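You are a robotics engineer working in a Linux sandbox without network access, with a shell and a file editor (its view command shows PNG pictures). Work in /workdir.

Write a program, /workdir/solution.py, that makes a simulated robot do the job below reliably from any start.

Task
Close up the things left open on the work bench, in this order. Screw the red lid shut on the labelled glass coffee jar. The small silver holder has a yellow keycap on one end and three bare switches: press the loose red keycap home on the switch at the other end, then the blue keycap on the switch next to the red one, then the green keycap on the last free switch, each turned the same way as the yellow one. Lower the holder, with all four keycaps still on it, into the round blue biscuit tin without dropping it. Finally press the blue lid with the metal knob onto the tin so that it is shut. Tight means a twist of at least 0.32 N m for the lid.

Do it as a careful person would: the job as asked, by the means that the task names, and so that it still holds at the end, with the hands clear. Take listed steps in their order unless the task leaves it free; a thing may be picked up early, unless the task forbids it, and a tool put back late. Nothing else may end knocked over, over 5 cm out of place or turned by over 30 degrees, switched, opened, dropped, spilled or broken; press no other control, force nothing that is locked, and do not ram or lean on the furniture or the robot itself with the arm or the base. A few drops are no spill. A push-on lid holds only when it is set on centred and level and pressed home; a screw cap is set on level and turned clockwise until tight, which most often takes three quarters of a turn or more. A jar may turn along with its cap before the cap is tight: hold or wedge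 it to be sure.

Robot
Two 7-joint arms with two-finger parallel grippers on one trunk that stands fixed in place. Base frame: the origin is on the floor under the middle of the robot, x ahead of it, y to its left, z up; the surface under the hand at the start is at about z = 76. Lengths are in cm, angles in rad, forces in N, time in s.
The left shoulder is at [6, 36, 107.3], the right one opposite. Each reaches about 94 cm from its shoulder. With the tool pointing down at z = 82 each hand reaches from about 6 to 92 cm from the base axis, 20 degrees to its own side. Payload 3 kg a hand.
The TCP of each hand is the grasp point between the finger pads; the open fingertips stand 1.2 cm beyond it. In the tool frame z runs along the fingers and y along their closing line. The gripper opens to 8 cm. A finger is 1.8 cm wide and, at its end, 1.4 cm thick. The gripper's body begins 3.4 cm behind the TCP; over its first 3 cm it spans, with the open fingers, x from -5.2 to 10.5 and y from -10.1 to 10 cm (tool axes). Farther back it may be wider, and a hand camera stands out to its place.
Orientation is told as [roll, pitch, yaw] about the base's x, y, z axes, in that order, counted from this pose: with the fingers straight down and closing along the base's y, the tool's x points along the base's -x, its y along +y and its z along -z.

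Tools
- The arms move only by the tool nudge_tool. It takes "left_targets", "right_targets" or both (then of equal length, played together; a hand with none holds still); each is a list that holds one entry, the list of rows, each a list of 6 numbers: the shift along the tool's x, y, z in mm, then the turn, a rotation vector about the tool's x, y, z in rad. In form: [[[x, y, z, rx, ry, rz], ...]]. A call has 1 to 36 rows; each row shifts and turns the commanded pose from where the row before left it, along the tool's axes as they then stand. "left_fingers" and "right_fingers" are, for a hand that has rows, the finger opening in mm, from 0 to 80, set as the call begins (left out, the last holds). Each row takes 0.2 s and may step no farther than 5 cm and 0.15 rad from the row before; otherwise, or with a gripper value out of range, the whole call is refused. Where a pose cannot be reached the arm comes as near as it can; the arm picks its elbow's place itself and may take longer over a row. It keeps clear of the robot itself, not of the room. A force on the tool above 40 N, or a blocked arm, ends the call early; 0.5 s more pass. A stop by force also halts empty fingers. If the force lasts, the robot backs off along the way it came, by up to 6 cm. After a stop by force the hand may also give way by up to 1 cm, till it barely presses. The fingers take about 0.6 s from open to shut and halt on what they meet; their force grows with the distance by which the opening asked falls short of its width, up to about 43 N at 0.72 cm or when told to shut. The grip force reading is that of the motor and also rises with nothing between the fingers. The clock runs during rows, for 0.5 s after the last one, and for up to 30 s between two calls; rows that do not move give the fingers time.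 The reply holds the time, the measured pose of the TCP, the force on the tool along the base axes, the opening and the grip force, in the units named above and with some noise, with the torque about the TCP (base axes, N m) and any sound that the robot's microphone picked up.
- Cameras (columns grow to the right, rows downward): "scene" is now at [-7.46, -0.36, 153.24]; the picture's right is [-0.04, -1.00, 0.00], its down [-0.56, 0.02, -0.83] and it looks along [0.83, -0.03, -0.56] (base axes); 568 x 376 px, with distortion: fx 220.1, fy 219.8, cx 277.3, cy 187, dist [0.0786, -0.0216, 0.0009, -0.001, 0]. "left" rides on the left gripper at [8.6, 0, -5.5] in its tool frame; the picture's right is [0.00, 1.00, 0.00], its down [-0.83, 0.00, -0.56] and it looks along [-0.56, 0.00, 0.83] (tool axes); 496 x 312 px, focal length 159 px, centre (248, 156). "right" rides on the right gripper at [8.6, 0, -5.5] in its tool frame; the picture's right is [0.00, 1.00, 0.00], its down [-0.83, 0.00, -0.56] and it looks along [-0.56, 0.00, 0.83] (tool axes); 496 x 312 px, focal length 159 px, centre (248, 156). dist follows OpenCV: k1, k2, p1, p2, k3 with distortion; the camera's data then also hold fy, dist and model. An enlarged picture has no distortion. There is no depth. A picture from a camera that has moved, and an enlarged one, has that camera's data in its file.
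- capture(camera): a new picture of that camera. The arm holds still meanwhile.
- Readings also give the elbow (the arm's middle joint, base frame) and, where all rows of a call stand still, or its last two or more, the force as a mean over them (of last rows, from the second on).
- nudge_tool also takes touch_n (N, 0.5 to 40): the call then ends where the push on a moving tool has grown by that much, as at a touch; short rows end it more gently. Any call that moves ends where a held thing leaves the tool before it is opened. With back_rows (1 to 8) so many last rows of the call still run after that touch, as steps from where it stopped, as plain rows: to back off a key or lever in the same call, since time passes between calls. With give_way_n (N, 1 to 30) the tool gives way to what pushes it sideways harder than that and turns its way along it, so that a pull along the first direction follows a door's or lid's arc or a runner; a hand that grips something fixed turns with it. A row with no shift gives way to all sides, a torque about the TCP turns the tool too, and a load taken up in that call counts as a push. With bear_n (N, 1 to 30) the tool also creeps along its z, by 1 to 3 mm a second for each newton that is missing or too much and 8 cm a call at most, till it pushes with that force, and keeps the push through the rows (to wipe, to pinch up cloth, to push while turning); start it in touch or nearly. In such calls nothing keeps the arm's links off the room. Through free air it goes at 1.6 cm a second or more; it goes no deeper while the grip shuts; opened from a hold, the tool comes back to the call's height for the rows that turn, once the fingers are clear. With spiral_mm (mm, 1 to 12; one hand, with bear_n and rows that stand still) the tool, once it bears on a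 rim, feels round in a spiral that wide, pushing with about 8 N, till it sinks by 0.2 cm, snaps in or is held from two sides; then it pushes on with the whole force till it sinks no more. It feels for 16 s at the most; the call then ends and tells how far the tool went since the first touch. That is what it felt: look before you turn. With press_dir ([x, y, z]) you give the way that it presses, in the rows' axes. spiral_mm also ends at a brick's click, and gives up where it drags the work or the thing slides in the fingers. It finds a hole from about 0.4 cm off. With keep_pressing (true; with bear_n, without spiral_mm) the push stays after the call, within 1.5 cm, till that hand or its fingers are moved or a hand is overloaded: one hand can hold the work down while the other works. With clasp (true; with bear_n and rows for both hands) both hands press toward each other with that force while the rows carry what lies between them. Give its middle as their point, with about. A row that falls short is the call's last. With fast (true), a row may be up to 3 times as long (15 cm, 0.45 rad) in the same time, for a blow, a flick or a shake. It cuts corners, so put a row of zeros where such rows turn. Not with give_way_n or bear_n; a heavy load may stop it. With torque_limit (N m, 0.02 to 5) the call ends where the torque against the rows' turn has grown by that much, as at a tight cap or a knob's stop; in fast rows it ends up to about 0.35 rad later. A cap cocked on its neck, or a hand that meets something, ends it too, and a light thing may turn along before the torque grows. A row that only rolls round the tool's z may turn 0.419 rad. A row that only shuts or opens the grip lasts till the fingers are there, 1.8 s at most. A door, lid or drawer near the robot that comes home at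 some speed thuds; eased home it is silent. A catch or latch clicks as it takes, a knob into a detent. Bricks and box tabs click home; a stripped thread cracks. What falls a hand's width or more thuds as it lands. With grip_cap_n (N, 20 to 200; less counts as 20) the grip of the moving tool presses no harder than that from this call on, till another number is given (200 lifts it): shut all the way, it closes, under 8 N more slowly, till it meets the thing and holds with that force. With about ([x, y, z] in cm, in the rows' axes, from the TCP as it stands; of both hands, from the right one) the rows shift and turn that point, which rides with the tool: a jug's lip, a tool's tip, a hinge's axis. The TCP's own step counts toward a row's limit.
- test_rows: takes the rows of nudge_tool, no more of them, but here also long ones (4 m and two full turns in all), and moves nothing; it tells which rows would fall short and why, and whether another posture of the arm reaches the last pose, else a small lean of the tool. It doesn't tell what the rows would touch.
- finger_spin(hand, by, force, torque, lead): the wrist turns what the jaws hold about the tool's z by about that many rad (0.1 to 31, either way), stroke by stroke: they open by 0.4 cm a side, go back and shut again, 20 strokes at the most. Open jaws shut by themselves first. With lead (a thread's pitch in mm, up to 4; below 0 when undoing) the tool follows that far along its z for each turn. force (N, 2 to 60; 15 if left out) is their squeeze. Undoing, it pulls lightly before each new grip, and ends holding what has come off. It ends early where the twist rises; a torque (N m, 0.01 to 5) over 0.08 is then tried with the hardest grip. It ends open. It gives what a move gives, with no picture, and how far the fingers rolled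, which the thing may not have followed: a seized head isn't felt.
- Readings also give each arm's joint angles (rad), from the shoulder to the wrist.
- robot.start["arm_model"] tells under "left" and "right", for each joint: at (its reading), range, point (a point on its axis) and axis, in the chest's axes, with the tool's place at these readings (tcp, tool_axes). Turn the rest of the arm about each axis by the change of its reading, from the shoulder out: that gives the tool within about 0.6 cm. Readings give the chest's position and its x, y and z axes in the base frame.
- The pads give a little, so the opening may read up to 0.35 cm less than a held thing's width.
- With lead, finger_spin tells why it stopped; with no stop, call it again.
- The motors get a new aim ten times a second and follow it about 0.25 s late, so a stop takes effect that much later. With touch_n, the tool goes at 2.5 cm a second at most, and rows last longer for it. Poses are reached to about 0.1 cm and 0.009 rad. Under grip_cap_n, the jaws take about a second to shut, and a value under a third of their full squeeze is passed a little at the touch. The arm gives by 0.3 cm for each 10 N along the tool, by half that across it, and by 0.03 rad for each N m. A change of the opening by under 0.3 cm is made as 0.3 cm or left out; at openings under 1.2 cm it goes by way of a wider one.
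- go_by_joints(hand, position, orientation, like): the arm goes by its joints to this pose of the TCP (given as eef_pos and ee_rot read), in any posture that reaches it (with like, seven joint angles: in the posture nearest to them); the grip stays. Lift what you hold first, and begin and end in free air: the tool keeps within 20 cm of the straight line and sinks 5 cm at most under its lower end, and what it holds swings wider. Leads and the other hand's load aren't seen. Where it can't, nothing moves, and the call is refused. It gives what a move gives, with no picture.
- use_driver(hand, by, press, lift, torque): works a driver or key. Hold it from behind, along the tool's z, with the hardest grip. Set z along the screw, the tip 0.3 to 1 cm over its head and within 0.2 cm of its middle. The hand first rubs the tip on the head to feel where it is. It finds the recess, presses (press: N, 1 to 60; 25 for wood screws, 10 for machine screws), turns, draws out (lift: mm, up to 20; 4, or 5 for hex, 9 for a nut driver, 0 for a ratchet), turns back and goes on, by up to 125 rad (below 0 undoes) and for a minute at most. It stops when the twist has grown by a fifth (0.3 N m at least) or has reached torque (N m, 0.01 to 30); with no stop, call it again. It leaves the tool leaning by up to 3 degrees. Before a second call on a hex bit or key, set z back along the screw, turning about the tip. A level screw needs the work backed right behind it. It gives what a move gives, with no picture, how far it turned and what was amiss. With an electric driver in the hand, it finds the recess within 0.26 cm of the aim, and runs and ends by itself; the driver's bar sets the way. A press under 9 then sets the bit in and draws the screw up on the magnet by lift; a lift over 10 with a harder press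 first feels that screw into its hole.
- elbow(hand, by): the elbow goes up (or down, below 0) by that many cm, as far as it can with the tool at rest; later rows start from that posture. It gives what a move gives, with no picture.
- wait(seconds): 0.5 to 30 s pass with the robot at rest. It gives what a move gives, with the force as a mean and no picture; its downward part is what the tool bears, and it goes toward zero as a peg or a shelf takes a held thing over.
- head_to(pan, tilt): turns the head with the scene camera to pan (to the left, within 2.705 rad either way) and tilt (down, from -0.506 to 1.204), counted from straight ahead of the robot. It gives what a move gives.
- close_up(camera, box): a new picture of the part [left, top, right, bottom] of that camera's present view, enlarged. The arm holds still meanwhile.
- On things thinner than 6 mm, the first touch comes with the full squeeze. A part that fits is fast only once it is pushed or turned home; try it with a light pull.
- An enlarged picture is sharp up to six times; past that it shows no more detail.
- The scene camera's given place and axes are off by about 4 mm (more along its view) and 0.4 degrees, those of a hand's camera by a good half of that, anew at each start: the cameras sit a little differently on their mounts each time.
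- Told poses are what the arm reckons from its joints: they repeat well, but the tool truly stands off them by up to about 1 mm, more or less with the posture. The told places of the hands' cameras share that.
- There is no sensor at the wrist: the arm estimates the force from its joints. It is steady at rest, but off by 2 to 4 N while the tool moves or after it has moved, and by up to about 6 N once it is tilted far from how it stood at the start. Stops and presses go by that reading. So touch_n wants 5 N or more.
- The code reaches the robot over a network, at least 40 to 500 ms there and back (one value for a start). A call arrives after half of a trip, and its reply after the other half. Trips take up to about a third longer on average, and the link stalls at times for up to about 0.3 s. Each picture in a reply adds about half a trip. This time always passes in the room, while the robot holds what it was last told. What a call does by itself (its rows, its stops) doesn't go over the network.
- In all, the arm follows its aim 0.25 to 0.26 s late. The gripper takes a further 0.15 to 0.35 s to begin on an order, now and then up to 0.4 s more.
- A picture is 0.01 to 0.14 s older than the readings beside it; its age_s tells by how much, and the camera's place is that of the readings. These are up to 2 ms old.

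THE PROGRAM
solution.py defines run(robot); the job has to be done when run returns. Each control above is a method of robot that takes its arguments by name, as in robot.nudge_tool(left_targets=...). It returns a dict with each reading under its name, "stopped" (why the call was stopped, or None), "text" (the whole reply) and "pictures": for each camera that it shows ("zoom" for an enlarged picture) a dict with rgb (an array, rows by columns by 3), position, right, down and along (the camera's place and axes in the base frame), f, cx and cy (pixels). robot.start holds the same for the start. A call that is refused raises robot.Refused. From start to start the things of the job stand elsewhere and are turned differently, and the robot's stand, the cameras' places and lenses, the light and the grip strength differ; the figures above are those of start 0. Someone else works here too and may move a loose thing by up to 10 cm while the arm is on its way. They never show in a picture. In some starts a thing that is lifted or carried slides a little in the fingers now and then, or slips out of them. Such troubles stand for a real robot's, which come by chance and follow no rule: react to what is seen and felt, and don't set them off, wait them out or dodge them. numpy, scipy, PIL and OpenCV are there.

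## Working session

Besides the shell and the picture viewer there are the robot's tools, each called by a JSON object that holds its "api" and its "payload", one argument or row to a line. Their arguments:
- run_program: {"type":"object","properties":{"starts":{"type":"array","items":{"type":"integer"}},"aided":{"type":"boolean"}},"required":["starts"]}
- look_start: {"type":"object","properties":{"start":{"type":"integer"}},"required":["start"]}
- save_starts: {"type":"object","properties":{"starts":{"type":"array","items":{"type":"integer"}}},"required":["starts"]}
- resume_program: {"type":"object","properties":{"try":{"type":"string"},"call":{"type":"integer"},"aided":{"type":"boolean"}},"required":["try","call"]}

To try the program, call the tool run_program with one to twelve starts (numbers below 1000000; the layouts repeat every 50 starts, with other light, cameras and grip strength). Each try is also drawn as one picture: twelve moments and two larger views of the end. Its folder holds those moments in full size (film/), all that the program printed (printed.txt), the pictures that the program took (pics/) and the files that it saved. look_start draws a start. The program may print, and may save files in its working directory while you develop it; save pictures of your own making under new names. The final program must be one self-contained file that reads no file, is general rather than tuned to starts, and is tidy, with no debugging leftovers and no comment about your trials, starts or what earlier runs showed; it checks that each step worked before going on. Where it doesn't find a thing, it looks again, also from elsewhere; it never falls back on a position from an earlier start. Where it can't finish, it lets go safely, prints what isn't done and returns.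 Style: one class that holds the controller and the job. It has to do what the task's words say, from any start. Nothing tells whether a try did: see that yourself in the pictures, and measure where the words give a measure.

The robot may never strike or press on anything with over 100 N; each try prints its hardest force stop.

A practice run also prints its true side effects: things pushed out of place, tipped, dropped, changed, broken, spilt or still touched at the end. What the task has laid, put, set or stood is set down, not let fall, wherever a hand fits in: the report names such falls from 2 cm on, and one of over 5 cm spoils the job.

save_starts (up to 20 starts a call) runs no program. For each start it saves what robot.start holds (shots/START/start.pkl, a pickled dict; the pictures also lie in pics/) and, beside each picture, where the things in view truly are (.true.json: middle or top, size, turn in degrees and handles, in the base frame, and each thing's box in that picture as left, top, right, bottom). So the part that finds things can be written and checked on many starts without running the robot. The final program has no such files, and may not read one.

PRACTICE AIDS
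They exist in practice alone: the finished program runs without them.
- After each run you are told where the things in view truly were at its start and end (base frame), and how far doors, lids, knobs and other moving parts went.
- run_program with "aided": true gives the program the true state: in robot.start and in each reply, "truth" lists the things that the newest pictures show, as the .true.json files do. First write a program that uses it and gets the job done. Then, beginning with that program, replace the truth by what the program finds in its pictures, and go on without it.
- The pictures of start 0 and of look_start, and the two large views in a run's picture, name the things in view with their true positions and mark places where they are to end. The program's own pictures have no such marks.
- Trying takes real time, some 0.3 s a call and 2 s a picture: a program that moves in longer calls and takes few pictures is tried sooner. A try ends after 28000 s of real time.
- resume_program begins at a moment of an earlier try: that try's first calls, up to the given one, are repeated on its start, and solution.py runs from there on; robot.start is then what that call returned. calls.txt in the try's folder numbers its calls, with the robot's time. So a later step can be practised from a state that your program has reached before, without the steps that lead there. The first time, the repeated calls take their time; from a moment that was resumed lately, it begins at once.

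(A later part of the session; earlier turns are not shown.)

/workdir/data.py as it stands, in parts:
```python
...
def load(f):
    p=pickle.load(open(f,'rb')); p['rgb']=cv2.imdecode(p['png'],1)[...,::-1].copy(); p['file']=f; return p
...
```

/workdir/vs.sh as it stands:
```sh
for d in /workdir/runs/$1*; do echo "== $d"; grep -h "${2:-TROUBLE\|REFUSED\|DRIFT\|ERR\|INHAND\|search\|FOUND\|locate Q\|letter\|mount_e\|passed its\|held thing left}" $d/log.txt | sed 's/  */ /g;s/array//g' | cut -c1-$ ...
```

```bash
cd /workdir && sed -n '/^ 70 /,/^ 84 /p' runs/035_start60/log.txt | sed 's/  */ /g;s/array//g' | cut -c1-330; echo ......; sed -n '/^386 /,$p' runs/035_start60/log.txt | grep -v "overview\|capture\|search" | sed 's/  */ /g;s/array//g' | cut -c1-230 | sed -n '60,230p'
```

```text
 70 close_up left red keycap
 blob red 3.6
 locate Q 0.77 [74.02 20.07 76. -0. 0. 0. ]
 read_letter [0.94 0.45 0.38 0.44]
 ERR left red keycap [0.02 0.07] yaw -0.004 tilt 0 seen 0.0 76.0 [76.0, 76.9]
 71 173.2 l take<fetch<spoil [73.97 20.08 81.77 0.34 -0. 0. ] F [-0.3, 0.5, 0.1] Tz -0.01 g 2.76 0.0 
 72 176.0 l lower<take<fetch [74.02 20.14 77.59 0.34 -0. 0. ] F [0.8, 0.7, 1.9] Tz 0.02 g 2.76 0.0 
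 73 176.9 l settle<take<fetch [74.03 20.03 77.6 0.34 -0. 0. ] F [0.1, 0.9, 1.6] Tz -0.04 g 2.76 0.0 
 74 178.4 l set_fingers<pinch_keycap<take [74.02 20.04 77.59 0.34 -0. 0. ] F [0.0, 0.7, 1.7] Tz -0.03 g 1.95 0.1 
 75 180.6 l pinch_keycap<take<fetch [74.03 20.04 77.16 0.35 0. 0. ] F [-2.4, 1.2, 5.9] Tz 0.05 g 1.95 0.1 
 76 181.7 l pinch_keycap<take<fetch [74.03 20.04 77.16 0.35 0. 0. ] F [-0.4, 0.7, 2.5] Tz 0.07 g 1.95 0.0 
 77 183.5 l set_fingers<pinch_keycap<take [74.04 20.04 77.17 0.34 0. 0. ] F [-0.3, 0.6, 2.6] Tz 0.07 g 1.64 12.2 
 78 185.2 l pinch_keycap<take<fetch [74.02 20.06 77.61 0.35 0. 0. ] F [-0.1, -0.2, -0.4] Tz -0.12 g 1.61 12.7 
 79 close_up left heldred keycap
 INHAND red keycap q 1.00 [-0.16 0.03 0. ] roll 0.105 ('true', ([-0.08, -0.03, 0.61]), 6)
 80 187.0 l lower<put_back<fetch [74.06 20.06 77.22 0.34 0. 0. ] F [-0.6, 2.3, 2.5] Tz -0.12 g 1.61 11.7 ([74.1, 20.0, 76.6], 6) 
 81 188.3 l set_fingers<let_go<put_back [74.04 20.07 77.18 0.35 0. 0. ] F [0.6, 0.0, 0.3] Tz -0.08 g 2.83 0.4 ['stopped in row 1 (left hand): the force on the tool passed its limit at 40 N (the readings are from after the ']
 82 190.0 l let_go<put_back<fetch [73.99 20.04 81.17 0.34 0. 0. ] F [-0.3, -1.0, -0.7] Tz -0.03 g 2.81 0.1 
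 83 close_up left red keycap
 blob red 3.5
 locate Q 0.94 [74.08 20.12 76. 0.34 0. 0. ]
 read_letter [0.96 0.44 0.36 0.42]
 ERR left red keycap [-0.02 0.02] yaw -0.009 tilt 0 seen 0.0 76.0 [76.0, 76.9]
 84 192.1 l travel<fetch<spoil [74.08 20.1 81.72 0.35 0. 0. ] F [-0.5, 0.5, -0.4] Tz -0.05 g 2.81 0.2 
......
 locate Q 0.50 [68.96 -2.18 76. -0.65 0. 0. ]
 read_letter [-0.25 -0.25 -0.13 -0.24]
 locate Q 0.64 [69.01 -1.6 76. -0.67 0. 0. ]
 locate Q 0.48 [68.95 -2.08 76. 1.11 0. 0. ]
 ERR left blue keycap [-0. -0.29] yaw 0.663 tilt 180 seen None 76.0 [76.0, 77.0]
417 785.9 l travel<fetch<relocate [68.99 -1.87 81.72 -1.75 -0. 0. ] F [-0.2, 0.0, 0.0] Tz -0.11 g 2.81 0.1 
418 close_up left blue keycap
 blob blue 3.6
 locate Q 0.59 [68.84 -2.14 76. -0.67 0. 0. ]
 read_letter [-0.29 -0.28 -0.14 -0.29]
 locate Q 0.77 [68.99 -1.57 76. -0.69 0. 0. ]
 locate Q 0.50 [68.75 -2.02 76. 0.92 0. 0. ]
 ERR left blue keycap [-0.01 0.03] yaw -0.025 tilt 180 seen 3.141592653589793 76.0 [76.0, 77.0]
419 794.0 l travel<park<travel [ 37.93 44.05 107.82 -0. -0.01 -0. ] F [0.4, 1.3, 0.2] Tz 0.02 g 2.81 0.0 
420 795.6 r raise_elbow<travel<fetch [ 38.03 -44. 107.99 0.01 -0. 0. ] F [0.7, 2.3, -0.3] Tz -0.05 g 8.01 0.1 ['right hand out of reach, approached as far as the arm can: row 1']
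421 801.0 r travel<fetch<relocate [68.78 -1.34 81.73 -0.68 0. 0. ] F [0.2, 2.0, -1.1] Tz 0.03 g 2.81 0.2 
422 close_up right blue keycap
 blob blue 4.1
 locate Q 0.56 [69.23 -1.64 76. -0.65 0. 0. ]
 read_letter [ 0.02 -0.01 0.05 0.04]
 locate Q 0.83 [68.97 -1.58 76. -0.65 0. 0. ]
 locate Q 0.64 [68.64 -1.29 76. 5.64 0. 0. ]
 ERR right blue keycap [-0.03 0.02] yaw 0.013 tilt 180 seen 3.141592653589793 76.0 [76.0, 77.0]
423 803.8 r take<fetch<relocate [68.79 -1.35 81.74 -0.64 -0. 0. ] F [-0.5, 1.9, -1.1] Tz -0.02 g 2.81 0.1 
424 806.6 r lower<take<fetch [68.73 -1.41 77.58 -0.64 0. 0. ] F [0.6, 1.7, -0.7] Tz 0.07 g 2.81 0.1 
425 807.5 r settle<take<fetch [68.95 -1.55 77.58 -0.65 -0. 0. ] F [-0.1, 2.2, 0.2] Tz 0.05 g 2.81 0.0 
426 808.8 r set_fingers<pinch_keycap<take [68.94 -1.53 77.59 -0.65 -0. 0. ] F [-0.2, 2.2, 0.0] Tz 0.04 g 1.92 0.1 
427 810.9 r pinch_keycap<take<fetch [68.94 -1.53 77.23 -0.65 0. 0. ] F [-2.3, 0.4, 6.2] Tz 0.13 g 1.92 0.6 
428 812.1 r pinch_keycap<take<fetch [68.94 -1.53 77.23 -0.65 0. 0. ] F [0.3, 1.5, 0.8] Tz 0.12 g 1.92 0.0 
429 813.8 r set_fingers<pinch_keycap<take [68.94 -1.53 77.24 -0.65 0. 0. ] F [0.3, 1.6, 2.5] Tz 0.12 g 1.64 11.6 
430 815.6 r pinch_keycap<take<fetch [68.92 -1.58 77.68 -0.65 0. 0. ] F [0.9, 2.0, -0.6] Tz -0.18 g 1.64 12.2 
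431 817.0 r raise_elbow<travel<set_down [68.92 -1.56 77.68 -0.65 -0. 0. ] F [0.8, 1.7, -1.2] Tz -0.07 g 1.64 11.4 ([69.0, -1.6, 77.0], 179) ['right hand out of reach, approached as far as the arm can: row 1']
432 819.8 r travel<set_down<relocate [62.86 6.01 77.72 -0.69 -0. 0. ] F [-0.4, 1.9, 0.0] Tz 0.08 g 1.64 11.8 ([62.9, 6.0, 77.0], 179) 
433 821.3 r lower<set_down<relocate [62.97 6. 77.22 -0.69 -0. 0. ] F [0.0, 2.5, 2.5] Tz 0.14 g 1.64 11.5 ([63.0, 5.9, 76.5], 179) 
434 823.0 r set_fingers<let_go<set_down [62.98 6.04 77.21 -0.69 -0. 0. ] F [0.0, 2.3, 3.6] Tz 0.06 g 2.83 0.1 
435 824.7 r let_go<set_down<relocate [62.9 5.98 81.11 -0.69 -0. 0. ] F [0.4, 1.3, 0.5] Tz -0.18 g 2.83 0.0 
436 close_up right blue keycap
 blob blue 4.1
 locate Q 0.53 [63.29 5.93 76. -0.67 0. 0. ]
 read_letter [-0.16 -0.15 -0.12 -0.04]
 locate Q 0.80 [63.02 5.97 76. -0.68 0. 0. ]
 locate Q 0.66 [62.7 6.26 76. -0.72 0. 0. ]
 ERR right blue keycap [ 0.02 -0.03] yaw 0.002 tilt 180 seen 3.141592653589793 76.0 [76.0, 76.9]
437 828.1 r raise_elbow<travel<inspect [62.91 5.99 81.12 -0.69 -0. 0. ] F [-0.1, -0.3, 0.4] Tz -0.05 g 2.83 0.1 ['right hand out of reach, approached as far as the arm can: row 1']
438 829.7 r travel<inspect<fit_keycap [62.93 6.01 81.09 -0.68 -0. 0. ] F [-0.1, 0.2, 0.3] Tz -0.03 g 2.83 0.1 
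439 close_up right blue keycap
 blob blue 4.2
 locate Q 0.55 [63.3 5.94 76. -0.67 0. 0. ]
 read_letter [-0.12 -0.07 -0.03 0.03]
 locate Q 0.86 [63.03 5.97 76. -0.68 0. 0. ]
 locate Q 0.69 [62.69 6.25 76. -0.66 0. 0. ]
 ERR right blue keycap [ 0.03 -0.03] yaw 0.004 tilt 180 seen 3.141592653589793 76.0 [76.0, 76.9]
440 838.1 r travel<fetch<fit_keycap [62.89 6.02 81.83 2.47 -0.3 -0.01] F [1.6, 0.0, 0.0] Tz -0.05 g 2.83 0.1 
441 close_up right blue keycap
 blob blue 4.5
 locate Q 0.55 [62.74 6. 76. -0.7 0. 0. ]
 read_letter [0.18 0.01 0.07 0.13]
 locate Q 0.84 [63.02 5.96 76. -0.68 0. 0. ]
 locate Q 0.47 [63.46 5.63 76. 2.46 0. 0. ]
 ERR right blue keycap [ 0.02 -0.04] yaw -0.001 tilt 180 seen 3.141592653589793 76.0 [76.0, 76.9]
442 840.9 r take<fetch<fit_keycap [62.9 6.02 81.84 2.46 -0.3 -0.01] F [1.6, 0.0, -0.2] Tz -0.04 g 2.83 0.1 
443 843.6 r lower<take<fetch [62.94 6.04 77.73 2.46 -0.3 -0.01] F [0.9, 0.4, -0.1] Tz 0.09 g 2.83 0.0 
444 844.6 r settle<take<fetch [62.96 5.92 77.71 2.46 -0.3 0. ] F [1.0, -0.3, 0.0] Tz 0.1 g 2.83 0.1 
445 845.5 r settle<take<fetch [62.96 5.92 77.71 2.46 -0.3 0. ] F [0.9, -0.3, 0.1] Tz 0.09 g 2.83 0.1 
446 846.4 r settle<take<fetch [63.1 5.97 77.79 2.46 -0.3 -0. ] F [1.7, -0.1, -0.3] Tz 0.0 g 2.83 0.1 
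447 848.0 r set_fingers<pinch_keycap<take [63.09 5.98 77.8 2.46 -0.3 -0. ] F [1.6, 0.0, -0.2] Tz 0.01 g 1.95 0.0 
448 850.1 r pinch_keycap<take<fetch [63.09 6.02 77.45 2.47 -0.3 -0. ] F [-0.4, -1.0, 6.6] Tz 0.12 g 1.95 1.0 
449 851.2 r pinch_keycap<take<fetch [63.06 6. 77.45 2.47 -0.3 -0. ] F [1.0, 0.2, 0.9] Tz 0.14 g 1.95 0.5 
450 852.9 r set_fingers<pinch_keycap<take [63.06 5.98 77.45 2.46 -0.3 -0. ] F [1.3, 0.1, 0.1] Tz 0.1 g 1.66 15.4 
451 854.7 r pinch_keycap<take<fetch [63.08 5.98 78.02 2.46 -0.3 -0. ] F [1.0, -0.3, -0.5] Tz -0.02 g 1.66 15.3 
452 858.6 r tip_keycap<fit_keycap<_run_code [63.09 6.01 78.77 2.46 0.81 -0. ] F [-0.2, 4.9, -1.4] Tz -0.02 g 1.66 15.2 ([63.8, 5.5, 78.5], 118) 
453 860.9 r lower<tip_keycap<fit_keycap [63.09 6.03 77.56 2.46 0.8 -0. ] F [0.0, 4.7, -1.0] Tz 0.01 g 1.66 14.8 ([63.8, 5.5, 77.3], 119) 
DRIFT blue keycap [63.8, 5.5, 77.3] -37.0 -> [63.2, 5.9, 76.8] -39.0 tilt 101
454 862.6 r set_fingers<let_go<tip_keycap [63.1 6.03 77.57 2.46 0.8 -0. ] F [0.0, 4.7, -1.0] Tz 0.02 g 2.76 0.0 
455 864.4 r let_go<tip_keycap<fit_keycap [63.03 5.96 81.64 2.46 0.8 -0. ] F [0.1, 5.5, -1.4] Tz -0.2 g 2.76 0.1 
456 866.6 r raise_elbow<travel<inspect [63.13 5.98 81.59 2.46 0.81 -0. ] F [-0.9, 5.2, -2.0] Tz -0.11 g 2.76 0.0 ['right hand out of reach, approached as far as the arm can: row 1']
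457 869.6 r travel<inspect<fit_keycap [63.07 6.03 81.16 2.46 0. 0. ] F [1.3, 1.5, -2.3] Tz 0.0 g 2.76 0.1 
458 close_up right blue keycap
 blob blue 3.2
 locate Q 0.39 [62.73 6.33 76. 1.06 0. 0. ]
 read_letter [-0.03 -0.09 -0.12 0.04]
 locate Q 0.48 [62.88 6.04 76. -0.9 0. 0. ]
 locate Q 0.86 [62.71 6.27 76. -0.67 0. 0. ]
 ERR right blue keycap [-0.49 0.37] yaw 0.008 tilt 101 seen 1.81 76.0 [75.8, 77.7]
459 872.9 r travel<fetch<fit_keycap [62.73 6.33 81.97 2.47 -0.29 0. ] F [1.9, 0.2, -0.3] Tz -0.03 g 2.76 0.0 
460 close_up right blue keycap
 blob blue 4.2
 locate Q 0.53 [62.6 6.14 76. -0.78 0. 0. ]
 read_letter [-0.02 0.04 -0.14 -0.01]
 locate Q 0.59 [62.92 6.13 76. -0.59 0. 0. ]
 locate Q 0.84 [62.77 6.24 76. -0.68 0. 0. ]
 ERR right blue keycap [-0.43 0.34] yaw -0.000 tilt 101 seen 1.81 76.0 [75.8, 77.7]
461 874.9 r take<fetch<fit_keycap [62.84 6.22 81.95 2.46 -0.29 0. ] F [1.7, -0.7, 0.0] Tz 0.08 g 2.76 0.1 
462 877.6 r lower<take<fetch [62.76 6.26 77.81 2.46 -0.29 0. ] F [2.0, 1.2, -0.1] Tz 0.09 g 2.76 0.0 
463 879.1 r set_fingers<pinch_keycap<take [62.77 6.26 77.77 2.46 -0.29 0. ] F [1.8, 1.7, -0.4] Tz 0.07 g 1.95 0.0 
464 881.2 r pinch_keycap<take<fetch [62.77 6.28 77.43 2.46 -0.29 0. ] F [-1.5, 0.4, 7.0] Tz 0.12 g 1.95 0.1 
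465 882.4 r pinch_keycap<take<fetch [62.77 6.27 77.43 2.46 -0.29 0. ] F [1.3, 2.2, 0.9] Tz 0.15 g 1.95 0.0 
466 883.9 r set_fingers<pinch_keycap<take [62.77 6.27 77.44 2.46 -0.29 0. ] F [1.4, 1.7, 0.8] Tz 0.11 g 1.66 15.6 
467 885.6 r pinch_keycap<take<fetch [62.76 6.26 77.94 2.46 -0.29 0. ] F [0.9, 0.9, 0.7] Tz -0.19 g 1.66 15.2 
468 889.5 r tip_keycap<fit_keycap<_run_code [62.8 6.29 78.73 2.46 0.81 0. ] F [-0.1, 5.0, -1.5] Tz -0.22 g 1.66 15.1 ([63.5, 5.8, 78.9], 38) 
469 891.9 r lower<tip_keycap<fit_keycap [62.8 6.3 77.52 2.46 0.8 0. ] F [-0.5, 4.3, -0.4] Tz -0.02 g 1.66 16.1 ([63.4, 5.8, 77.7], 38) 
DRIFT blue keycap [63.4, 5.8, 77.7] 141.0 -> [62.4, 6.6, 76.5] 141.0 tilt 0
470 893.6 r set_fingers<let_go<tip_keycap [62.8 6.3 77.53 2.47 0.8 -0. ] F [-0.7, 4.5, -0.6] Tz -0.03 g 2.78 0.0 
471 895.3 r let_go<tip_keycap<fit_keycap [62.79 6.28 81.5 2.47 0.8 -0. ] F [-0.6, 5.9, -0.7] Tz -0.31 g 2.78 0.1 
472 897.7 r raise_elbow<travel<inspect [62.81 6.29 81.55 2.46 0.8 -0. ] F [1.2, 5.3, -1.3] Tz -0.25 g 2.78 0.0 ['right hand out of reach, approached as far as the arm can: row 1']
473 900.7 r travel<inspect<fit_keycap [62.75 6.25 81.08 2.47 0. -0. ] F [0.7, 1.5, 0.1] Tz -0.02 g 2.78 0.1 
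474 close_up right blue keycap
 blob blue 3.5
 locate Q 0.86 [62.39 6.63 76. -0.66 0. 0. ]
 read_letter [0.23 0.41 0.95 0.48]
 ERR right blue keycap [-0.01 0.03] yaw 0.024 tilt 0 seen 0.0 76.0 [76.0, 76.9]
475 907.2 r travel<park<travel [ 38.14 -44.04 107.9 -0. -0.01 0. ] F [0.1, 1.1, -1.3] Tz -0.04 g 2.78 0.1 
476 912.9 l travel<fetch<fit_keycap [62.38 6.62 81.64 -0.65 -0.01 0. ] F [-0.7, 0.6, 0.7] Tz -0.02 g 2.81 0.1 
477 close_up left blue keycap
 blob blue 3.4
 locate Q 0.97 [62.44 6.66 76. 2.47 0. 0. ]
 read_letter [0.96 0.43 0.22 0.43]
 ERR left blue keycap [0.04 0.06] yaw 0.009 tilt 0 seen 0.0 76.0 [76.0, 76.9]
478 914.1 l take<fetch<fit_keycap [62.48 6.68 81.65 -0.67 -0.01 0. ] F [0.1, 0.6, 0.2] Tz 0.06 g 2.81 0.0 
479 916.9 l lower<take<fetch [62.47 6.63 77.49 -0.67 -0.01 0. ] F [0.4, -0.3, 0.1] Tz 0.16 g 2.81 0.0 
480 918.4 l set_fingers<pinch_keycap<take [62.48 6.64 77.5 -0.67 -0.01 0. ] F [0.6, 0.0, 0.2] Tz 0.18 g 1.9 0.0 
481 920.5 l pinch_keycap<take<fetch [62.48 6.63 77.2 -0.67 -0. 0. ] F [-2.9, 3.2, 10.1] Tz 0.15 g 1.9 0.0 
482 921.6 l pinch_keycap<take<fetch [62.48 6.63 77.2 -0.67 -0. 0. ] F [-0.5, 1.7, 3.8] Tz 0.15 g 1.9 0.1 
483 923.4 l set_fingers<pinch_keycap<take [62.48 6.62 77.2 -0.67 -0. 0. ] F [-0.4, 1.2, 4.0] Tz 0.15 g 1.64 12.5 
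484 925.1 l pinch_keycap<take<fetch [62.45 6.65 77.68 -0.67 -0. 0. ] F [0.0, -0.4, -1.2] Tz 0.15 g 1.64 11.8 
485 close_up left heldblue keycap
 INHAND blue keycap q 0.97 [ 0.11 0.08 -0.02] roll -0.030 ('true', ([0.1 , 0.07, 0.68]), 2)
486 927.8 l lower<put_back<fetch [62.5 6.64 77.22 -0.67 -0. 0. ] F [0.3, 0.9, -0.2] Tz 0.1 g 1.64 11.9 ([62.5, 6.7, 76.5], 2) ['stopped in row 5 (left hand): the force on the tool changed by as much as was asked; the commanded pos
487 929.5 l set_fingers<let_go<put_back [62.5 6.64 77.22 -0.67 -0. 0. ] F [0.3, 0.7, 0.3] Tz 0.09 g 2.83 0.1 
488 931.2 l let_go<put_back<fetch [62.46 6.67 81.21 -0.67 -0. 0. ] F [0.4, 0.9, -0.5] Tz -0.01 g 2.83 0.0 
489 close_up left blue keycap
 blob blue 3.5
 locate Q 0.97 [62.53 6.79 76. 2.48 0. 0. ]
 read_letter [0.96 0.44 0.22 0.44]
 ERR left blue keycap [0.03 0.09] yaw -0.002 tilt 0 seen 0.0 76.0 [76.0, 76.9]
490 933.2 l raise_elbow<travel<fetch [62.43 6.62 81.19 -0.67 -0. -0. ] F [-0.1, 0.3, 0.2] Tz 0.1 g 2.83 0.1 ['left hand out of reach, approached as far as the arm can: row 1']
491 935.0 l travel<fetch<fit_keycap [62.55 6.79 81.66 -0.67 -0. -0. ] F [0.3, 0.0, 0.2] Tz 0.09 g 2.83 0.0 
492 close_up left blue keycap
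 blob blue 3.4
 locate Q 0.95 [62.48 6.8 76. 2.47 0. 0. ]
 read_letter [0.96 0.43 0.22 0.45]
 ERR left blue keycap [-0.02 0.1 ] yaw -0.004 tilt 0 seen 0.0 76.0 [76.0, 76.9]
493 936.3 l take<fetch<fit_keycap [62.44 6.8 81.66 -0.67 -0. -0. ] F [1.0, 0.2, 0.1] Tz 0.16 g 2.83 0.0 
494 939.0 l lower<take<fetch [62.45 6.86 77.54 -0.67 -0. -0. ] F [0.7, 1.1, 1.1] Tz 0.16 g 2.83 0.0 
495 939.9 l settle<take<fetch [62.46 6.88 77.54 -0.67 0. 0. ] F [0.7, 0.9, 0.5] Tz 0.16 g 2.83 0.1 
496 940.8 l settle<take<fetch [62.48 6.75 77.53 -0.67 0. 0. ] F [0.3, 1.1, 0.2] Tz 0.15 g 2.83 0.1 
497 942.1 l set_fingers<pinch_keycap<take [62.47 6.76 77.52 -0.67 0. 0. ] F [-0.5, 0.8, -0.1] Tz 0.15 g 1.95 0.1 
498 944.2 l pinch_keycap<take<fetch [62.46 6.75 77.19 -0.67 0. 0. ] F [-1.8, 1.9, 6.0] Tz 0.01 g 1.95 0.1 
499 945.4 l pinch_keycap<take<fetch [62.46 6.75 77.19 -0.67 0. 0. ] F [-0.2, 0.9, 2.5] Tz 0.01 g 1.95 0.1 
500 947.1 l set_fingers<pinch_keycap<take [62.45 6.76 77.2 -0.67 0. 0. ] F [0.2, 0.1, 0.3] Tz -0.02 g 1.64 11.6 
501 948.9 l pinch_keycap<take<fetch [62.43 6.75 77.69 -0.67 0. 0. ] F [-0.2, -0.1, 0.6] Tz 0.01 g 1.64 12.2 
502 close_up left heldblue keycap
 INHAND blue keycap q 1.00 [-0.08 0.11 -0.14] roll 0.175 ('true', ([-0.03, 0.07, 0.59]), 10)
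503 955.5 l travel<hover_over_switch<put_on_switch [72.6 7.51 80.8 -2.79 -0. 0. ] F [-0.4, 0.8, 0.0] Tz 0.01 g 1.64 11.9 ([72.6, 7.6, 80.2], 10) 
504 close_up left holder
 locate Q 0.93 [73.76 7.96 76. 0.36 0. 0. ]
 blob yellow 1.9
 ERR left holder [-0.04 0.06] yaw 0.007 tilt 0 seen 0.0 76.0 [76.0, 77.9]
505 close_up left heldblue keycap
 INHAND blue keycap q 1.00 [-0.16 0.08 -0.02] roll 0.179 ('true', ([ 0.01, -0.07, 0.6 ]), 10)
506 957.6 l put_on_switch<fit_keycap<_run_code [72.51 7.39 79.76 -2.79 -0. 0. ] F [0.6, 0.9, 0.9] Tz 0.12 g 1.64 11.9 ([72.5, 7.5, 79.2], 10) 
507 958.5 l settle<put_on_switch<fit_keycap [72.52 7.38 79.77 -2.79 -0. 0. ] F [-0.2, 0.8, 1.1] Tz 0.09 g 1.64 11.8 ([72.5, 7.5, 79.2], 10) 
508 959.4 l settle<put_on_switch<fit_keycap [72.53 7.56 79.74 -2.79 -0. 0. ] F [0.5, 1.0, 1.1] Tz 0.12 g 1.64 12.5 ([72.5, 7.6, 79.2], 10) 
509 960.4 l settle<put_on_switch<fit_keycap [72.53 7.56 79.87 -2.79 -0. 0. ] F [-0.3, 0.9, -0.1] Tz 0.19 g 1.64 11.5 ([72.5, 7.6, 79.3], 10) 
510 961.3 l settle<put_on_switch<fit_keycap [72.56 7.44 79.84 -2.79 0.01 0. ] F [-0.4, 1.4, 0.5] Tz -0.01 g 1.64 11.5 ([72.6, 7.5, 79.3], 10) 
511 962.2 l settle<put_on_switch<fit_keycap [72.55 7.58 79.77 -2.78 -0. 0. ] F [0.4, 1.1, 1.9] Tz 0.02 g 1.64 11.6 ([72.6, 7.7, 79.2], 10) 
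512 963.1 l settle<put_on_switch<fit_keycap [72.54 7.5 79.81 -2.79 -0. 0. ] F [0.3, 0.6, 1.3] Tz -0.02 g 1.64 12.3 ([72.6, 7.6, 79.2], 10) 
513 965.3 l put_on_switch<fit_keycap<_run_code [72.61 7.49 79.16 -2.79 0. 0. ] F [-1.8, 2.0, 3.4] Tz -0.01 g 1.64 12.1 ([72.6, 7.6, 78.6], 10) 
514 967.0 l set_fingers<put_on_switch<fit_keycap [72.5 7.51 78.94 -2.79 0. 0. ] F [0.7, 1.2, 1.1] Tz 0.04 g 2.63 0.1 
515 968.2 l put_on_switch<fit_keycap<_run_code [72.51 7.53 80.9 -2.79 0. 0. ] F [-1.1, 1.7, -0.1] Tz -0.03 g 2.63 0.0 
516 970.5 l put_on_switch<fit_keycap<_run_code [72.5 7.51 80.93 -2.79 0. 0. ] F [-1.1, 1.6, 0.0] Tz -0.01 g 0.0 29.2 
```

```bash
cd /workdir && sed -n '/^517 /,/^640 /p' runs/035_start60/log.txt | grep -v "overview\|capture\|raise_elbow" | sed 's/  */ /g;s/array//g' | cut -c1-200 | grep -v "settle<\|pinch_keycap" | head -120; ls runs/035_start60 | grep -v survey | tail -30
```

```text
517 972.6 l put_on_switch<fit_keycap<_run_code [72.53 7.5 80.21 -2.79 0. 0. ] F [-1.2, 0.2, 4.9] Tz -0.2 g 0.0 29.2 
518 974.6 l press<put_on_switch<fit_keycap [72.58 7.45 80.2 -2.79 0. 0. ] F [-3.9, 1.7, 10.7] Tz -0.2 g 0.0 29.2 
519 976.3 l press<put_on_switch<fit_keycap [72.64 7.45 80.12 -2.79 0. 0. ] F [-5.1, 1.3, 14.5] Tz -0.08 g 0.0 29.2 ['heard: snap']
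520 977.9 l press<put_on_switch<fit_keycap [72.54 7.51 80.13 -2.79 -0. 0. ] F [-0.6, 0.5, 0.0] Tz 0.03 g 0.0 28.7 
521 979.2 l put_on_switch<fit_keycap<_run_code [72.55 7.49 82.64 -2.79 0. 0. ] F [0.9, 0.2, 0.0] Tz -0.01 g 0.0 28.5 
522 982.5 l travel<inspect<spoil [73.48 -0.32 81.12 -1.57 0. 0. ] F [0.0, -0.8, 0.3] Tz -0.04 g 2.81 0.0 
523 close_up left green keycap
 blob green 3.2
 locate Q 0.78 [73.98 -0.1 76. 1.6 0. 0. ]
 read_letter [0.25 0.66 0.22 0.95]
 ERR left green keycap [-0.02 0.1 ] yaw 0.015 tilt 0 seen 0.0 76.0 [76.0, 76.9]
524 985.0 l travel<fetch<spoil [73.96 -0.16 81.67 -1.54 0. 0. ] F [0.4, 1.0, -0.7] Tz 0.11 g 2.81 0.1 
525 close_up left green keycap
 blob green 3.2
 locate Q 0.83 [73.97 -0.11 76. 0.03 0. 0. ]
 read_letter [0.96 0.25 0.68 0.22]
 ERR left green keycap [-0.03 0.09] yaw 0.013 tilt 0 seen 0.0 76.0 [76.0, 76.9]
526 986.2 l take<fetch<spoil [73.97 -0.16 81.68 -1.54 0. 0. ] F [0.4, 1.1, -0.5] Tz 0.11 g 2.81 0.1 
527 988.9 l lower<take<fetch [73.94 -0.14 77.56 -1.54 0. 0. ] F [-0.5, 0.8, 1.6] Tz -0.03 g 2.81 0.0 
533 close_up left heldgreen keycap
 INHAND green keycap q 1.00 [ 0.06 0.02 -0.09] roll -0.122 ('true', ([0.11, 0.05, 0.63]), 6)
534 1000.6 l travel<spoil<_run_code [74.8 8.37 81.39 -2.72 0. 0. ] F [-0.9, 0.8, 0.1] Tz -0.01 g 1.64 12.4 ([74.9, 8.3, 80.7], 11) 
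535 1002.7 l spoil<_run_code<_run_module_as_main [74.75 8.36 81.43 -2.73 0.67 -0. ] F [-1.8, 2.4, -1.0] Tz 0.2 g 1.64 12.1 ([75.2, 8.5, 80.9], 40) 
DRIFT green keycap [75.2, 8.5, 80.9] -59.0 -> [73.4, 19.2, 76.5] -70.0 tilt 0
536 1004.2 l set_fingers<let_go<spoil [74.77 8.39 81.43 -2.72 0.67 -0. ] F [-2.1, 2.5, -1.4] Tz 0.17 g 2.83 0.0 
537 1005.9 l let_go<spoil<_run_code [74.76 8.36 85.45 -2.72 0.67 -0. ] F [-1.4, 1.0, -0.3] Tz 0.17 g 2.83 0.1 
SPOILT 1
538 1007.6 l set_fingers<recover<spoil [74.76 8.35 85.44 -2.72 0.67 -0. ] F [-1.4, 1.2, -0.4] Tz 0.16 g 4.03 0.1 
539 1011.1 l recover<spoil<_run_code [74.74 8.37 98.03 -2.73 0. -0. ] F [-0.3, 0.7, -1.1] Tz 0.12 g 4.03 0.0 
552 1041.3 l travel<park<travel [ 38.11 44.1 107.99 -0.01 -0. -0. ] F [-0.3, 0.7, 0.4] Tz -0.11 g 4.03 0.3 
 search ['jar'] 0.27 [55.75 50.5 0. ]
 search ['shut jar'] 0.16 [ 80. -10. 0.]
 search ['red lid'] 0.83 [54. 24.25 0. ]
 search ['tin'] 0.72 [ 75.25 -17.5 0. ]
 search ['blue lid'] 0.92 [55.25 -6.25 0. ]
 search ['holder'] 0.68 [73.5 7.75 0.35]
 search ['green keycap'] 0.93 [73.25 19. 0. ]
 search ['raised green keycap'] 0.00 [74.75 7.75 0. ]
569 1079.9 r travel<park<travel [ 38.16 -43.94 107.9 0. -0.01 0. ] F [0.4, 2.1, 0.3] Tz 0.03 g 2.78 0.1 
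571 1087.0 l travel<look_into_jar<find_things [51.03 55.51 97.85 2.35 0. 0. ] F [-1.2, 0.6, 0.6] Tz 0.16 g 4.03 0.2 
572 close_up left jar
 locate Q 0.78 [56.19 50.91 76. 0. 0. 0. ]
 ERR left jar [-0.01 0.11] yaw 0.000 tilt 0 seen 0.0 76.0 [76.0, 92.3]
 FOUND ['jar [-0.01 0.11] yaw 0.000 tilt 0', 'red lid [0. 0.25] yaw 0.000 tilt 0', 'tin [ 0.25 -0.5 ] yaw 0.000 tilt 0', 'blue lid [-0.25 -0.25] yaw 0.000 tilt 0', 'holder [-0.4 -0.25] yaw 0.000 tilt 
573 1092.0 l travel<inspect<fit_keycap [73.31 18.97 81.1 1.56 -0. 0. ] F [0.5, 0.9, 0.6] Tz 0.23 g 2.83 0.0 
574 close_up left green keycap
 blob green 3.6
 locate Q 0.84 [73.45 19.2 76. 0.35 0. 0. ]
 read_letter [0.31 0.66 0.22 0.93]
 ERR left green keycap [ 0.05 -0. ] yaw -0.000 tilt 0 seen 0.0 76.0 [76.0, 76.9]
575 1098.2 l travel<fetch<fit_keycap [73.48 19.16 81.79 -1.23 0. 0. ] F [0.2, 1.3, 1.1] Tz 0.04 g 2.83 0.1 
576 close_up left green keycap
 blob green 3.3
 locate Q 0.83 [73.46 19.22 76. 0.34 0. 0. ]
 read_letter [0.25 0.62 0.21 0.95]
 ERR left green keycap [0.06 0.02] yaw -0.005 tilt 0 seen 0.0 76.0 [76.0, 76.9]
577 1099.8 l take<fetch<fit_keycap [73.48 19.16 81.8 -1.23 0. 0. ] F [0.4, 1.3, 1.2] Tz 0.05 g 2.83 0.1 
578 1102.5 l lower<take<fetch [73.51 19.15 77.56 -1.23 0. 0. ] F [-1.2, 1.1, 0.1] Tz 0.0 g 2.83 0.1 
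587 close_up left heldgreen keycap
 INHAND green keycap q 0.72 [ 0.18 0.26 -0.13] roll -0.143 ('true', ([0.16, 0.2 , 0.54]), 9)
589 1120.7 l travel<hover_over_switch<put_on_switch [74.71 8.21 80.73 0.34 0. 0. ] F [-0.3, 0.9, 1.2] Tz -0.04 g 1.64 11.8 ([74.6, 8.2, 80.2], 8) 
590 close_up left holder
 locate Q 0.80 [73.87 8.06 76. 0.35 0. 0. ]
 blob yellow 0.0
 ERR left holder [-0.4 -0.25] yaw 0.000 tilt 0 seen 0.0 76.0 [76.0, 77.9]
TROUBLE the holder is not where it was
PRINT trouble: the holder is not where it was
591 1126.1 l travel<set_down<recover [73.46 19.17 77.7 -1.23 0. -0. ] F [-0.3, 0.4, 0.2] Tz 0.04 g 1.64 11.9 ([73.5, 19.3, 77.2], 9) 
592 1127.7 l lower<set_down<recover [73.47 19.22 77.16 -1.23 0. -0. ] F [-1.1, 0.0, 3.4] Tz 0.13 g 1.64 11.8 ([73.5, 19.4, 76.6], 9) 
593 1129.4 l set_fingers<let_go<set_down [73.47 19.24 77.16 -1.23 0. -0. ] F [-1.1, 0.9, 3.8] Tz 0.17 g 2.83 0.1 
594 1131.1 l let_go<set_down<recover [73.45 19.22 81.08 -1.23 0. -0. ] F [-0.5, 1.6, 0.7] Tz 0.06 g 2.83 0.0 
595 1132.6 l set_fingers<recover<_run_code [73.46 19.22 81.08 -1.23 0. -0. ] F [-0.5, 1.7, 0.9] Tz 0.03 g 4.03 0.0 
596 1135.2 l recover<_run_code<_run_module_as_main [73.56 19.25 98. -1.23 0. -0. ] F [0.2, 0.4, 0.3] Tz 0.03 g 4.03 0.0 
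609 1163.2 l travel<park<travel [ 38.16 44.13 108.06 -0.01 0.01 -0. ] F [0.3, 2.0, 0.5] Tz -0.04 g 4.03 0.1 
 search ['jar'] 0.25 [56. 50.75 0. ]
 search ['shut jar'] 0.18 [ 54.75 -43. 0. ]
 search ['red lid'] 0.79 [54. 24.25 0. ]
 search ['tin'] 0.71 [ 75.5 -17. 0. ]
 search ['blue lid'] 0.93 [55.5 -6. 0. ]
 search ['holder'] 0.69 [73.5 8. 0.35]
 search ['green keycap'] 0.93 [73.5 19.25 0. ]
 search ['raised green keycap'] 0.00 [74.5 8. 0. ]
625 1200.1 r travel<park<travel [ 38.14 -44.04 107.94 0. -0.01 0. ] F [0.8, 1.3, -1.1] Tz 0.04 g 2.78 0.0 
627 1207.5 l travel<look_into_jar<find_things [51.3 55.76 97.88 2.35 -0. -0. ] F [-0.6, 1.1, 0.0] Tz 0.04 g 4.03 0.0 
628 close_up left jar
 locate Q 0.81 [56.18 50.92 76. 0. 0. 0. ]
 ERR left jar [-0.02 0.12] yaw 0.000 tilt 0 seen 0.0 76.0 [76.0, 92.3]
 FOUND ['jar [-0.02 0.12] yaw 0.000 tilt 0', 'red lid [0. 0.25] yaw 0.000 tilt 0', 'tin [0.5 0. ] yaw 0.000 tilt 0', 'blue lid [0. 0.] yaw 0.000 tilt 0', 'holder [-0.4 0. ] yaw 0.000 tilt 0', 'green k
629 1212.4 l travel<inspect<fit_keycap [73.55 19.25 81.1 1.57 -0. 0. ] F [-1.0, 0.7, 1.7] Tz 0.12 g 2.83 0.1 
630 close_up left green keycap
 blob green 3.7
 locate Q 0.84 [73.64 19.48 76. 0.34 0. 0. ]
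 read_letter [0.32 0.65 0.17 0.92]
 ERR left green keycap [0.04 0.08] yaw 0.009 tilt 0 seen 0.0 76.0 [76.0, 76.9]
631 1218.5 l travel<fetch<fit_keycap [73.66 19.45 81.67 -1.24 0. 0. ] F [-0.1, 0.3, 0.9] Tz -0.05 g 2.83 0.1 
632 close_up left green keycap
 blob green 3.3
 locate Q 0.83 [73.65 19.46 76. -1.24 0. 0. ]
 read_letter [0.95 0.25 0.63 0.22]
 ERR left green keycap [0.05 0.06] yaw 0.002 tilt 0 seen 0.0 76.0 [76.0, 76.9]
633 1219.8 l take<fetch<fit_keycap [73.66 19.45 81.68 -1.24 0. 0. ] F [-0.2, 0.4, 1.0] Tz -0.06 g 2.83 0.0 
634 1222.5 l lower<take<fetch [73.68 19.35 77.56 -1.24 0. -0. ] F [0.3, 0.4, 0.3] Tz 0.03 g 2.83 0.0 
p492_left_z_bluekeycap.pkl
p502_left_z_heldbluekeycap.pkl
p504_left_z_holder.pkl
p505_left_z_heldbluekeycap.pkl
p523_left_z_greenkeycap.pkl
p525_left_z_greenkeycap.pkl
p533_left_z_heldgreenkeycap.pkl
p572_left_z_jar.pkl
p574_left_z_greenkeycap.pkl
p576_left_z_greenkeycap.pkl
p587_left_z_heldgreenkeycap.pkl
p590_left_z_holder.pkl
p628_left_z_jar.pkl
p630_left_z_greenkeycap.pkl
p632_left_z_greenkeycap.pkl
p641_left_z_heldgreenkeycap.pkl
p644_left_z_holder.pkl
p683_left_z_jar.pkl
p685_left_z_greenkeycap.pkl
p687_left_z_greenkeycap.pkl
p696_left_z_heldgreenkeycap.pkl
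p699_left_z_holder.pkl
p737_left_z_jar.pkl
p739_left_z_greenkeycap.pkl
p741_left_z_greenkeycap.pkl
p749_left_z_heldgreenkeycap.pkl
p752_left_z_holder.pkl
pics
printed.txt
solution.py
```

```bash
cd /workdir && cat data.py vw.py ed.py && python3 -c "
import data,glob
from data import *
import pickle,cv2,numpy as np
ims=[]
for f in ['runs/035_start60/p590_left_z_holder.pkl','runs/035_start60/p504_left_z_holder.pkl']:
    p=pickle.load(open(f,'rb')); ims.append(cv2.imdecode(p['png'],1))
cv2.imwrite('/tmp/m.png',np.hstack(ims))
"; sh vs.sh 035_start56 'TROUBLE\|REFUSED\|DRIFT\|ERR\|search\|FOUND\|SPOILT\|passed its' 330 140 | sed -n '/SPOILT/,$p' | tail -60
```

```text
import pickle,glob,numpy as np,cv2
np.set_printoptions(precision=2,suppress=True,linewidth=200)
def load(f):
    p=pickle.load(open(f,'rb')); p['rgb']=cv2.imdecode(p['png'],1)[...,::-1].copy(); p['file']=f; return p
def files(pat): return sorted(glob.glob('/workdir/runs/'+pat))
def mont(ims,cols,scale=1,out='/tmp/m.png'):
    ims=[cv2.resize(np.ascontiguousarray(i if i.ndim==3 else np.dstack([i]*3)).astype(np.uint8),None,fx=scale,fy=scale,interpolation=cv2.INTER_AREA if scale<1 else cv2.INTER_CUBIC) for i in ims]
    h=max(i.shape[0] for i in ims); w=max(i.shape[1] for i in ims)
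    W=np.zeros((h*((len(ims)+cols-1)//cols),w*cols,3),np.uint8)
    for k,i in enumerate(ims): W[h*(k//cols):h*(k//cols)+i.shape[0],w*(k%cols):w*(k%cols)+i.shape[1]]=i
    cv2.imwrite(out,W[...,::-1])
from data import *
import job
from job import *
class Fake(BenchJob):
    def __init__(s,p):
        h=p['camera']; s.state=p['state']; s.held=p['held']; s.cast={h:p['cal'][0]}; s.mount_error={h:p['cal'][1]}
        s.shoulder={'left':np.array([6,36,107.3]),'right':np.array([6,-36,107.3])}; s.places=p['places']; s.fitted=p['fitted']; s.lid_on=p['lid_on']
def V(pat,load_=True):
    for f in files(pat):
        p=load(f); s=Fake(p); v=s.view(p['camera'],p,load_); v['p']=p; v['s']=s; v['pose']=s.measured(p['camera']); v['id']=f.split('/')[-2]+'/'+f.split('/')[-1][:4]
        yield v
def draw(v,parts,pose,scale=1):
    im=v['p']['rgb'].copy()
    for P,_ in parts: cv2.polylines(im,[cv2.convexHull((pixels(v,placed(P,pose))*8).astype(np.int32))],True,(255,255,255),1,cv2.LINE_AA,3)
    return im
def rep(f,a,b,n=1):
    p='/workdir/parts/'+f if not f.startswith('/') else f
    import glob
    p=glob.glob(p+'*')[0]; s=open(p).read()
    assert s.count(a)>=1,(f,a[:60])
    assert n!=1 or s.count(a)==1,('many',f,a[:60])
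    open(p,'w').write(s.replace(a,b))
def cut(f,a,b,new):
    import glob
    p=glob.glob('/workdir/parts/'+f+'*')[0]; s=open(p).read()
    i=s.index(a); j=s.index(b,i) if b else len(s)
    open(p,'w').write(s[:i]+new+s[j:])
 ERR right red keycap [ 0.01 -0.04] yaw 0.008 tilt 0 seen 0.0 76.0 [76.0, 76.9]
 ERR right red keycap [ 0.01 -0.03] yaw -0.008 tilt 0 seen 0.0 76.0 [76.0, 76.9]
 ERR right red keycap [ 0.01 -0.04] yaw -0.003 tilt 0 seen 0.0 76.0 [76.0, 76.9]
 ERR right holder [-0.05 -0.03] yaw -0.001 tilt 0 seen 0.0 76.0 [76.0, 77.9]
 ERR right blue keycap [-0.03 -0.04] yaw -0.009 tilt 0 seen 0.0 76.0 [76.0, 76.9]
 ERR left blue keycap [-0.02 0.03] yaw 0.002 tilt 0 seen 0.0 76.0 [76.0, 76.9]
DRIFT blue keycap [71.2, -2.7, 80.8] 157.0 -> [84.7, -14.1, 76.8] -46.0 tilt 101
SPOILT 2
 search ['jar'] 0.23 [48.25 26.5 0. ]
 search ['shut jar'] 0.13 [ 53.25 -51.25 0. ]
 search ['red lid'] 0.80 [48.75 14.25 0. ]
 search ['tin'] 0.70 [ 70.25 -27.25 0. ]
 search ['blue lid'] 0.94 [ 50.25 -15.75 0. ]
 search ['holder'] 0.76 [71.5 -1.25 0.52]
 search ['green keycap'] 0.88 [ 68.5 -10. 0. ]
 search ['raised green keycap'] 0.04 [67.5 -6. 0. ]
 search ['blue keycap'] 0.79 [ 85. -14.25 0. ]
 search ['raised blue keycap'] 0.04 [70.25 -1. 0. ]
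 ERR left jar [-0.11 0.2 ] yaw 0.000 tilt 0 seen 0.0 76.0 [76.0, 92.3]
 FOUND ['jar [-0.11 0.2 ] yaw 0.000 tilt 0', 'red lid [-0.25 0.25] yaw 0.000 tilt 0', 'tin [ 0.25 -0.25] yaw 0.000 tilt 0', 'blue lid [-0.25 0.25] yaw 0.000 tilt 0', 'holder [-0.5 -0.25] yaw 0.070 tilt 0', 'green keycap [-0.5 0. ] yaw 0.000 tilt 0', 'blue keycap [ 0.3 -0.15] yaw 0.803 tilt 101']
TROUBLE the blue keycap is out of reach
 search ['jar'] 0.28 [48.75 26.75 0. ]
 search ['shut jar'] 0.42 [ 54.5 -47.75 0. ]
 search ['red lid'] 0.75 [48.75 14.25 0. ]
 search ['tin'] 0.69 [ 70. -27.25 0. ]
 search ['blue lid'] 0.95 [ 50.5 -15.5 0. ]
 search ['holder'] 0.67 [71.5 -1.25 0.52]
 search ['green keycap'] 0.86 [68.5 -9.75 0. ]
 search ['raised green keycap'] 0.09 [67.5 -6. 0. ]
 search ['blue keycap'] 0.82 [ 84.75 -14.25 0. ]
 search ['raised blue keycap'] 0.04 [70.25 -0.75 0. ]
 ERR left jar [-0.15 0.22] yaw 0.000 tilt 0 seen 0.0 76.0 [76.0, 92.3]
 FOUND ['jar [-0.15 0.22] yaw 0.000 tilt 0', 'red lid [-0.25 0.25] yaw 0.000 tilt 0', 'tin [ 0. -0.25] yaw 0.000 tilt 0', 'blue lid [0. 0.5] yaw 0.000 tilt 0', 'holder [-0.5 -0.25] yaw 0.070 tilt 0', 'green keycap [-0.5 0.25] yaw 0.000 tilt 0', 'blue keycap [ 0.05 -0.15] yaw 0.803 tilt 101']
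TROUBLE the blue keycap is out of reach
 search ['jar'] 0.28 [48.25 26.75 0. ]
 search ['shut jar'] 0.30 [ 51.5 -49.75 0. ]
 search ['red lid'] 0.79 [49. 14.25 0. ]
 search ['tin'] 0.73 [ 70.25 -27. 0. ]
 search ['blue lid'] 0.95 [ 50.25 -15.5 0. ]
 search ['holder'] 0.77 [71.5 -1.25 0.52]
 search ['green keycap'] 0.88 [ 68.5 -10. 0. ]
 search ['raised green keycap'] 0.08 [67.5 -6. 0. ]
 search ['blue keycap'] 0.76 [ 84.75 -14.25 0. ]
 search ['raised blue keycap'] 0.03 [70. -1. 0.]
 ERR left jar [-0.13 0.23] yaw 0.000 tilt 0 seen 0.0 76.0 [76.0, 92.3]
 FOUND ['jar [-0.13 0.23] yaw 0.000 tilt 0', 'red lid [0. 0.25] yaw 0.000 tilt 0', 'tin [0.25 0. ] yaw 0.000 tilt 0', 'blue lid [-0.25 0.5 ] yaw 0.000 tilt 0', 'holder [-0.5 -0.25] yaw 0.070 tilt 0', 'green keycap [-0.5 0. ] yaw 0.000 tilt 0', 'blue keycap [ 0.05 -0.15] yaw 0.803 tilt 101']
TROUBLE the blue keycap is out of reach
 search ['jar'] 0.22 [49. 26.75 0. ]
 search ['shut jar'] 0.13 [ 54.75 -50.75 0. ]
 search ['red lid'] 0.77 [48.75 14.25 0. ]
 search ['tin'] 0.66 [ 69.5 -26.75 0. ]
 search ['blue lid'] 0.95 [ 50.25 -15.75 0. ]
 search ['holder'] 0.67 [71.75 -1.25 0.52]
 search ['green keycap'] 0.88 [ 68.75 -10. 0. ]
 search ['raised green keycap'] 0.05 [67.75 -6. 0. ]
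 search ['blue keycap'] 0.81 [ 85. -14.25 0. ]
 search ['raised blue keycap'] 0.05 [70.5 -1. 0. ]
 ERR left jar [-0.15 0.2 ] yaw 0.000 tilt 0 seen 0.0 76.0 [76.0, 92.3]
 FOUND ['jar [-0.15 0.2 ] yaw 0.000 tilt 0', 'red lid [-0.25 0.25] yaw 0.000 tilt 0', 'tin [-0.5 0.25] yaw 0.000 tilt 0', 'blue lid [-0.25 0.25] yaw 0.000 tilt 0', 'holder [-0.25 -0.25] yaw 0.070 tilt 0', 'green keycap [-0.25 0. ] yaw 0.000 tilt 0', 'blue keycap [ 0.3 -0.15] yaw 0.803 tilt 101']
TROUBLE the blue keycap is out of reach
```

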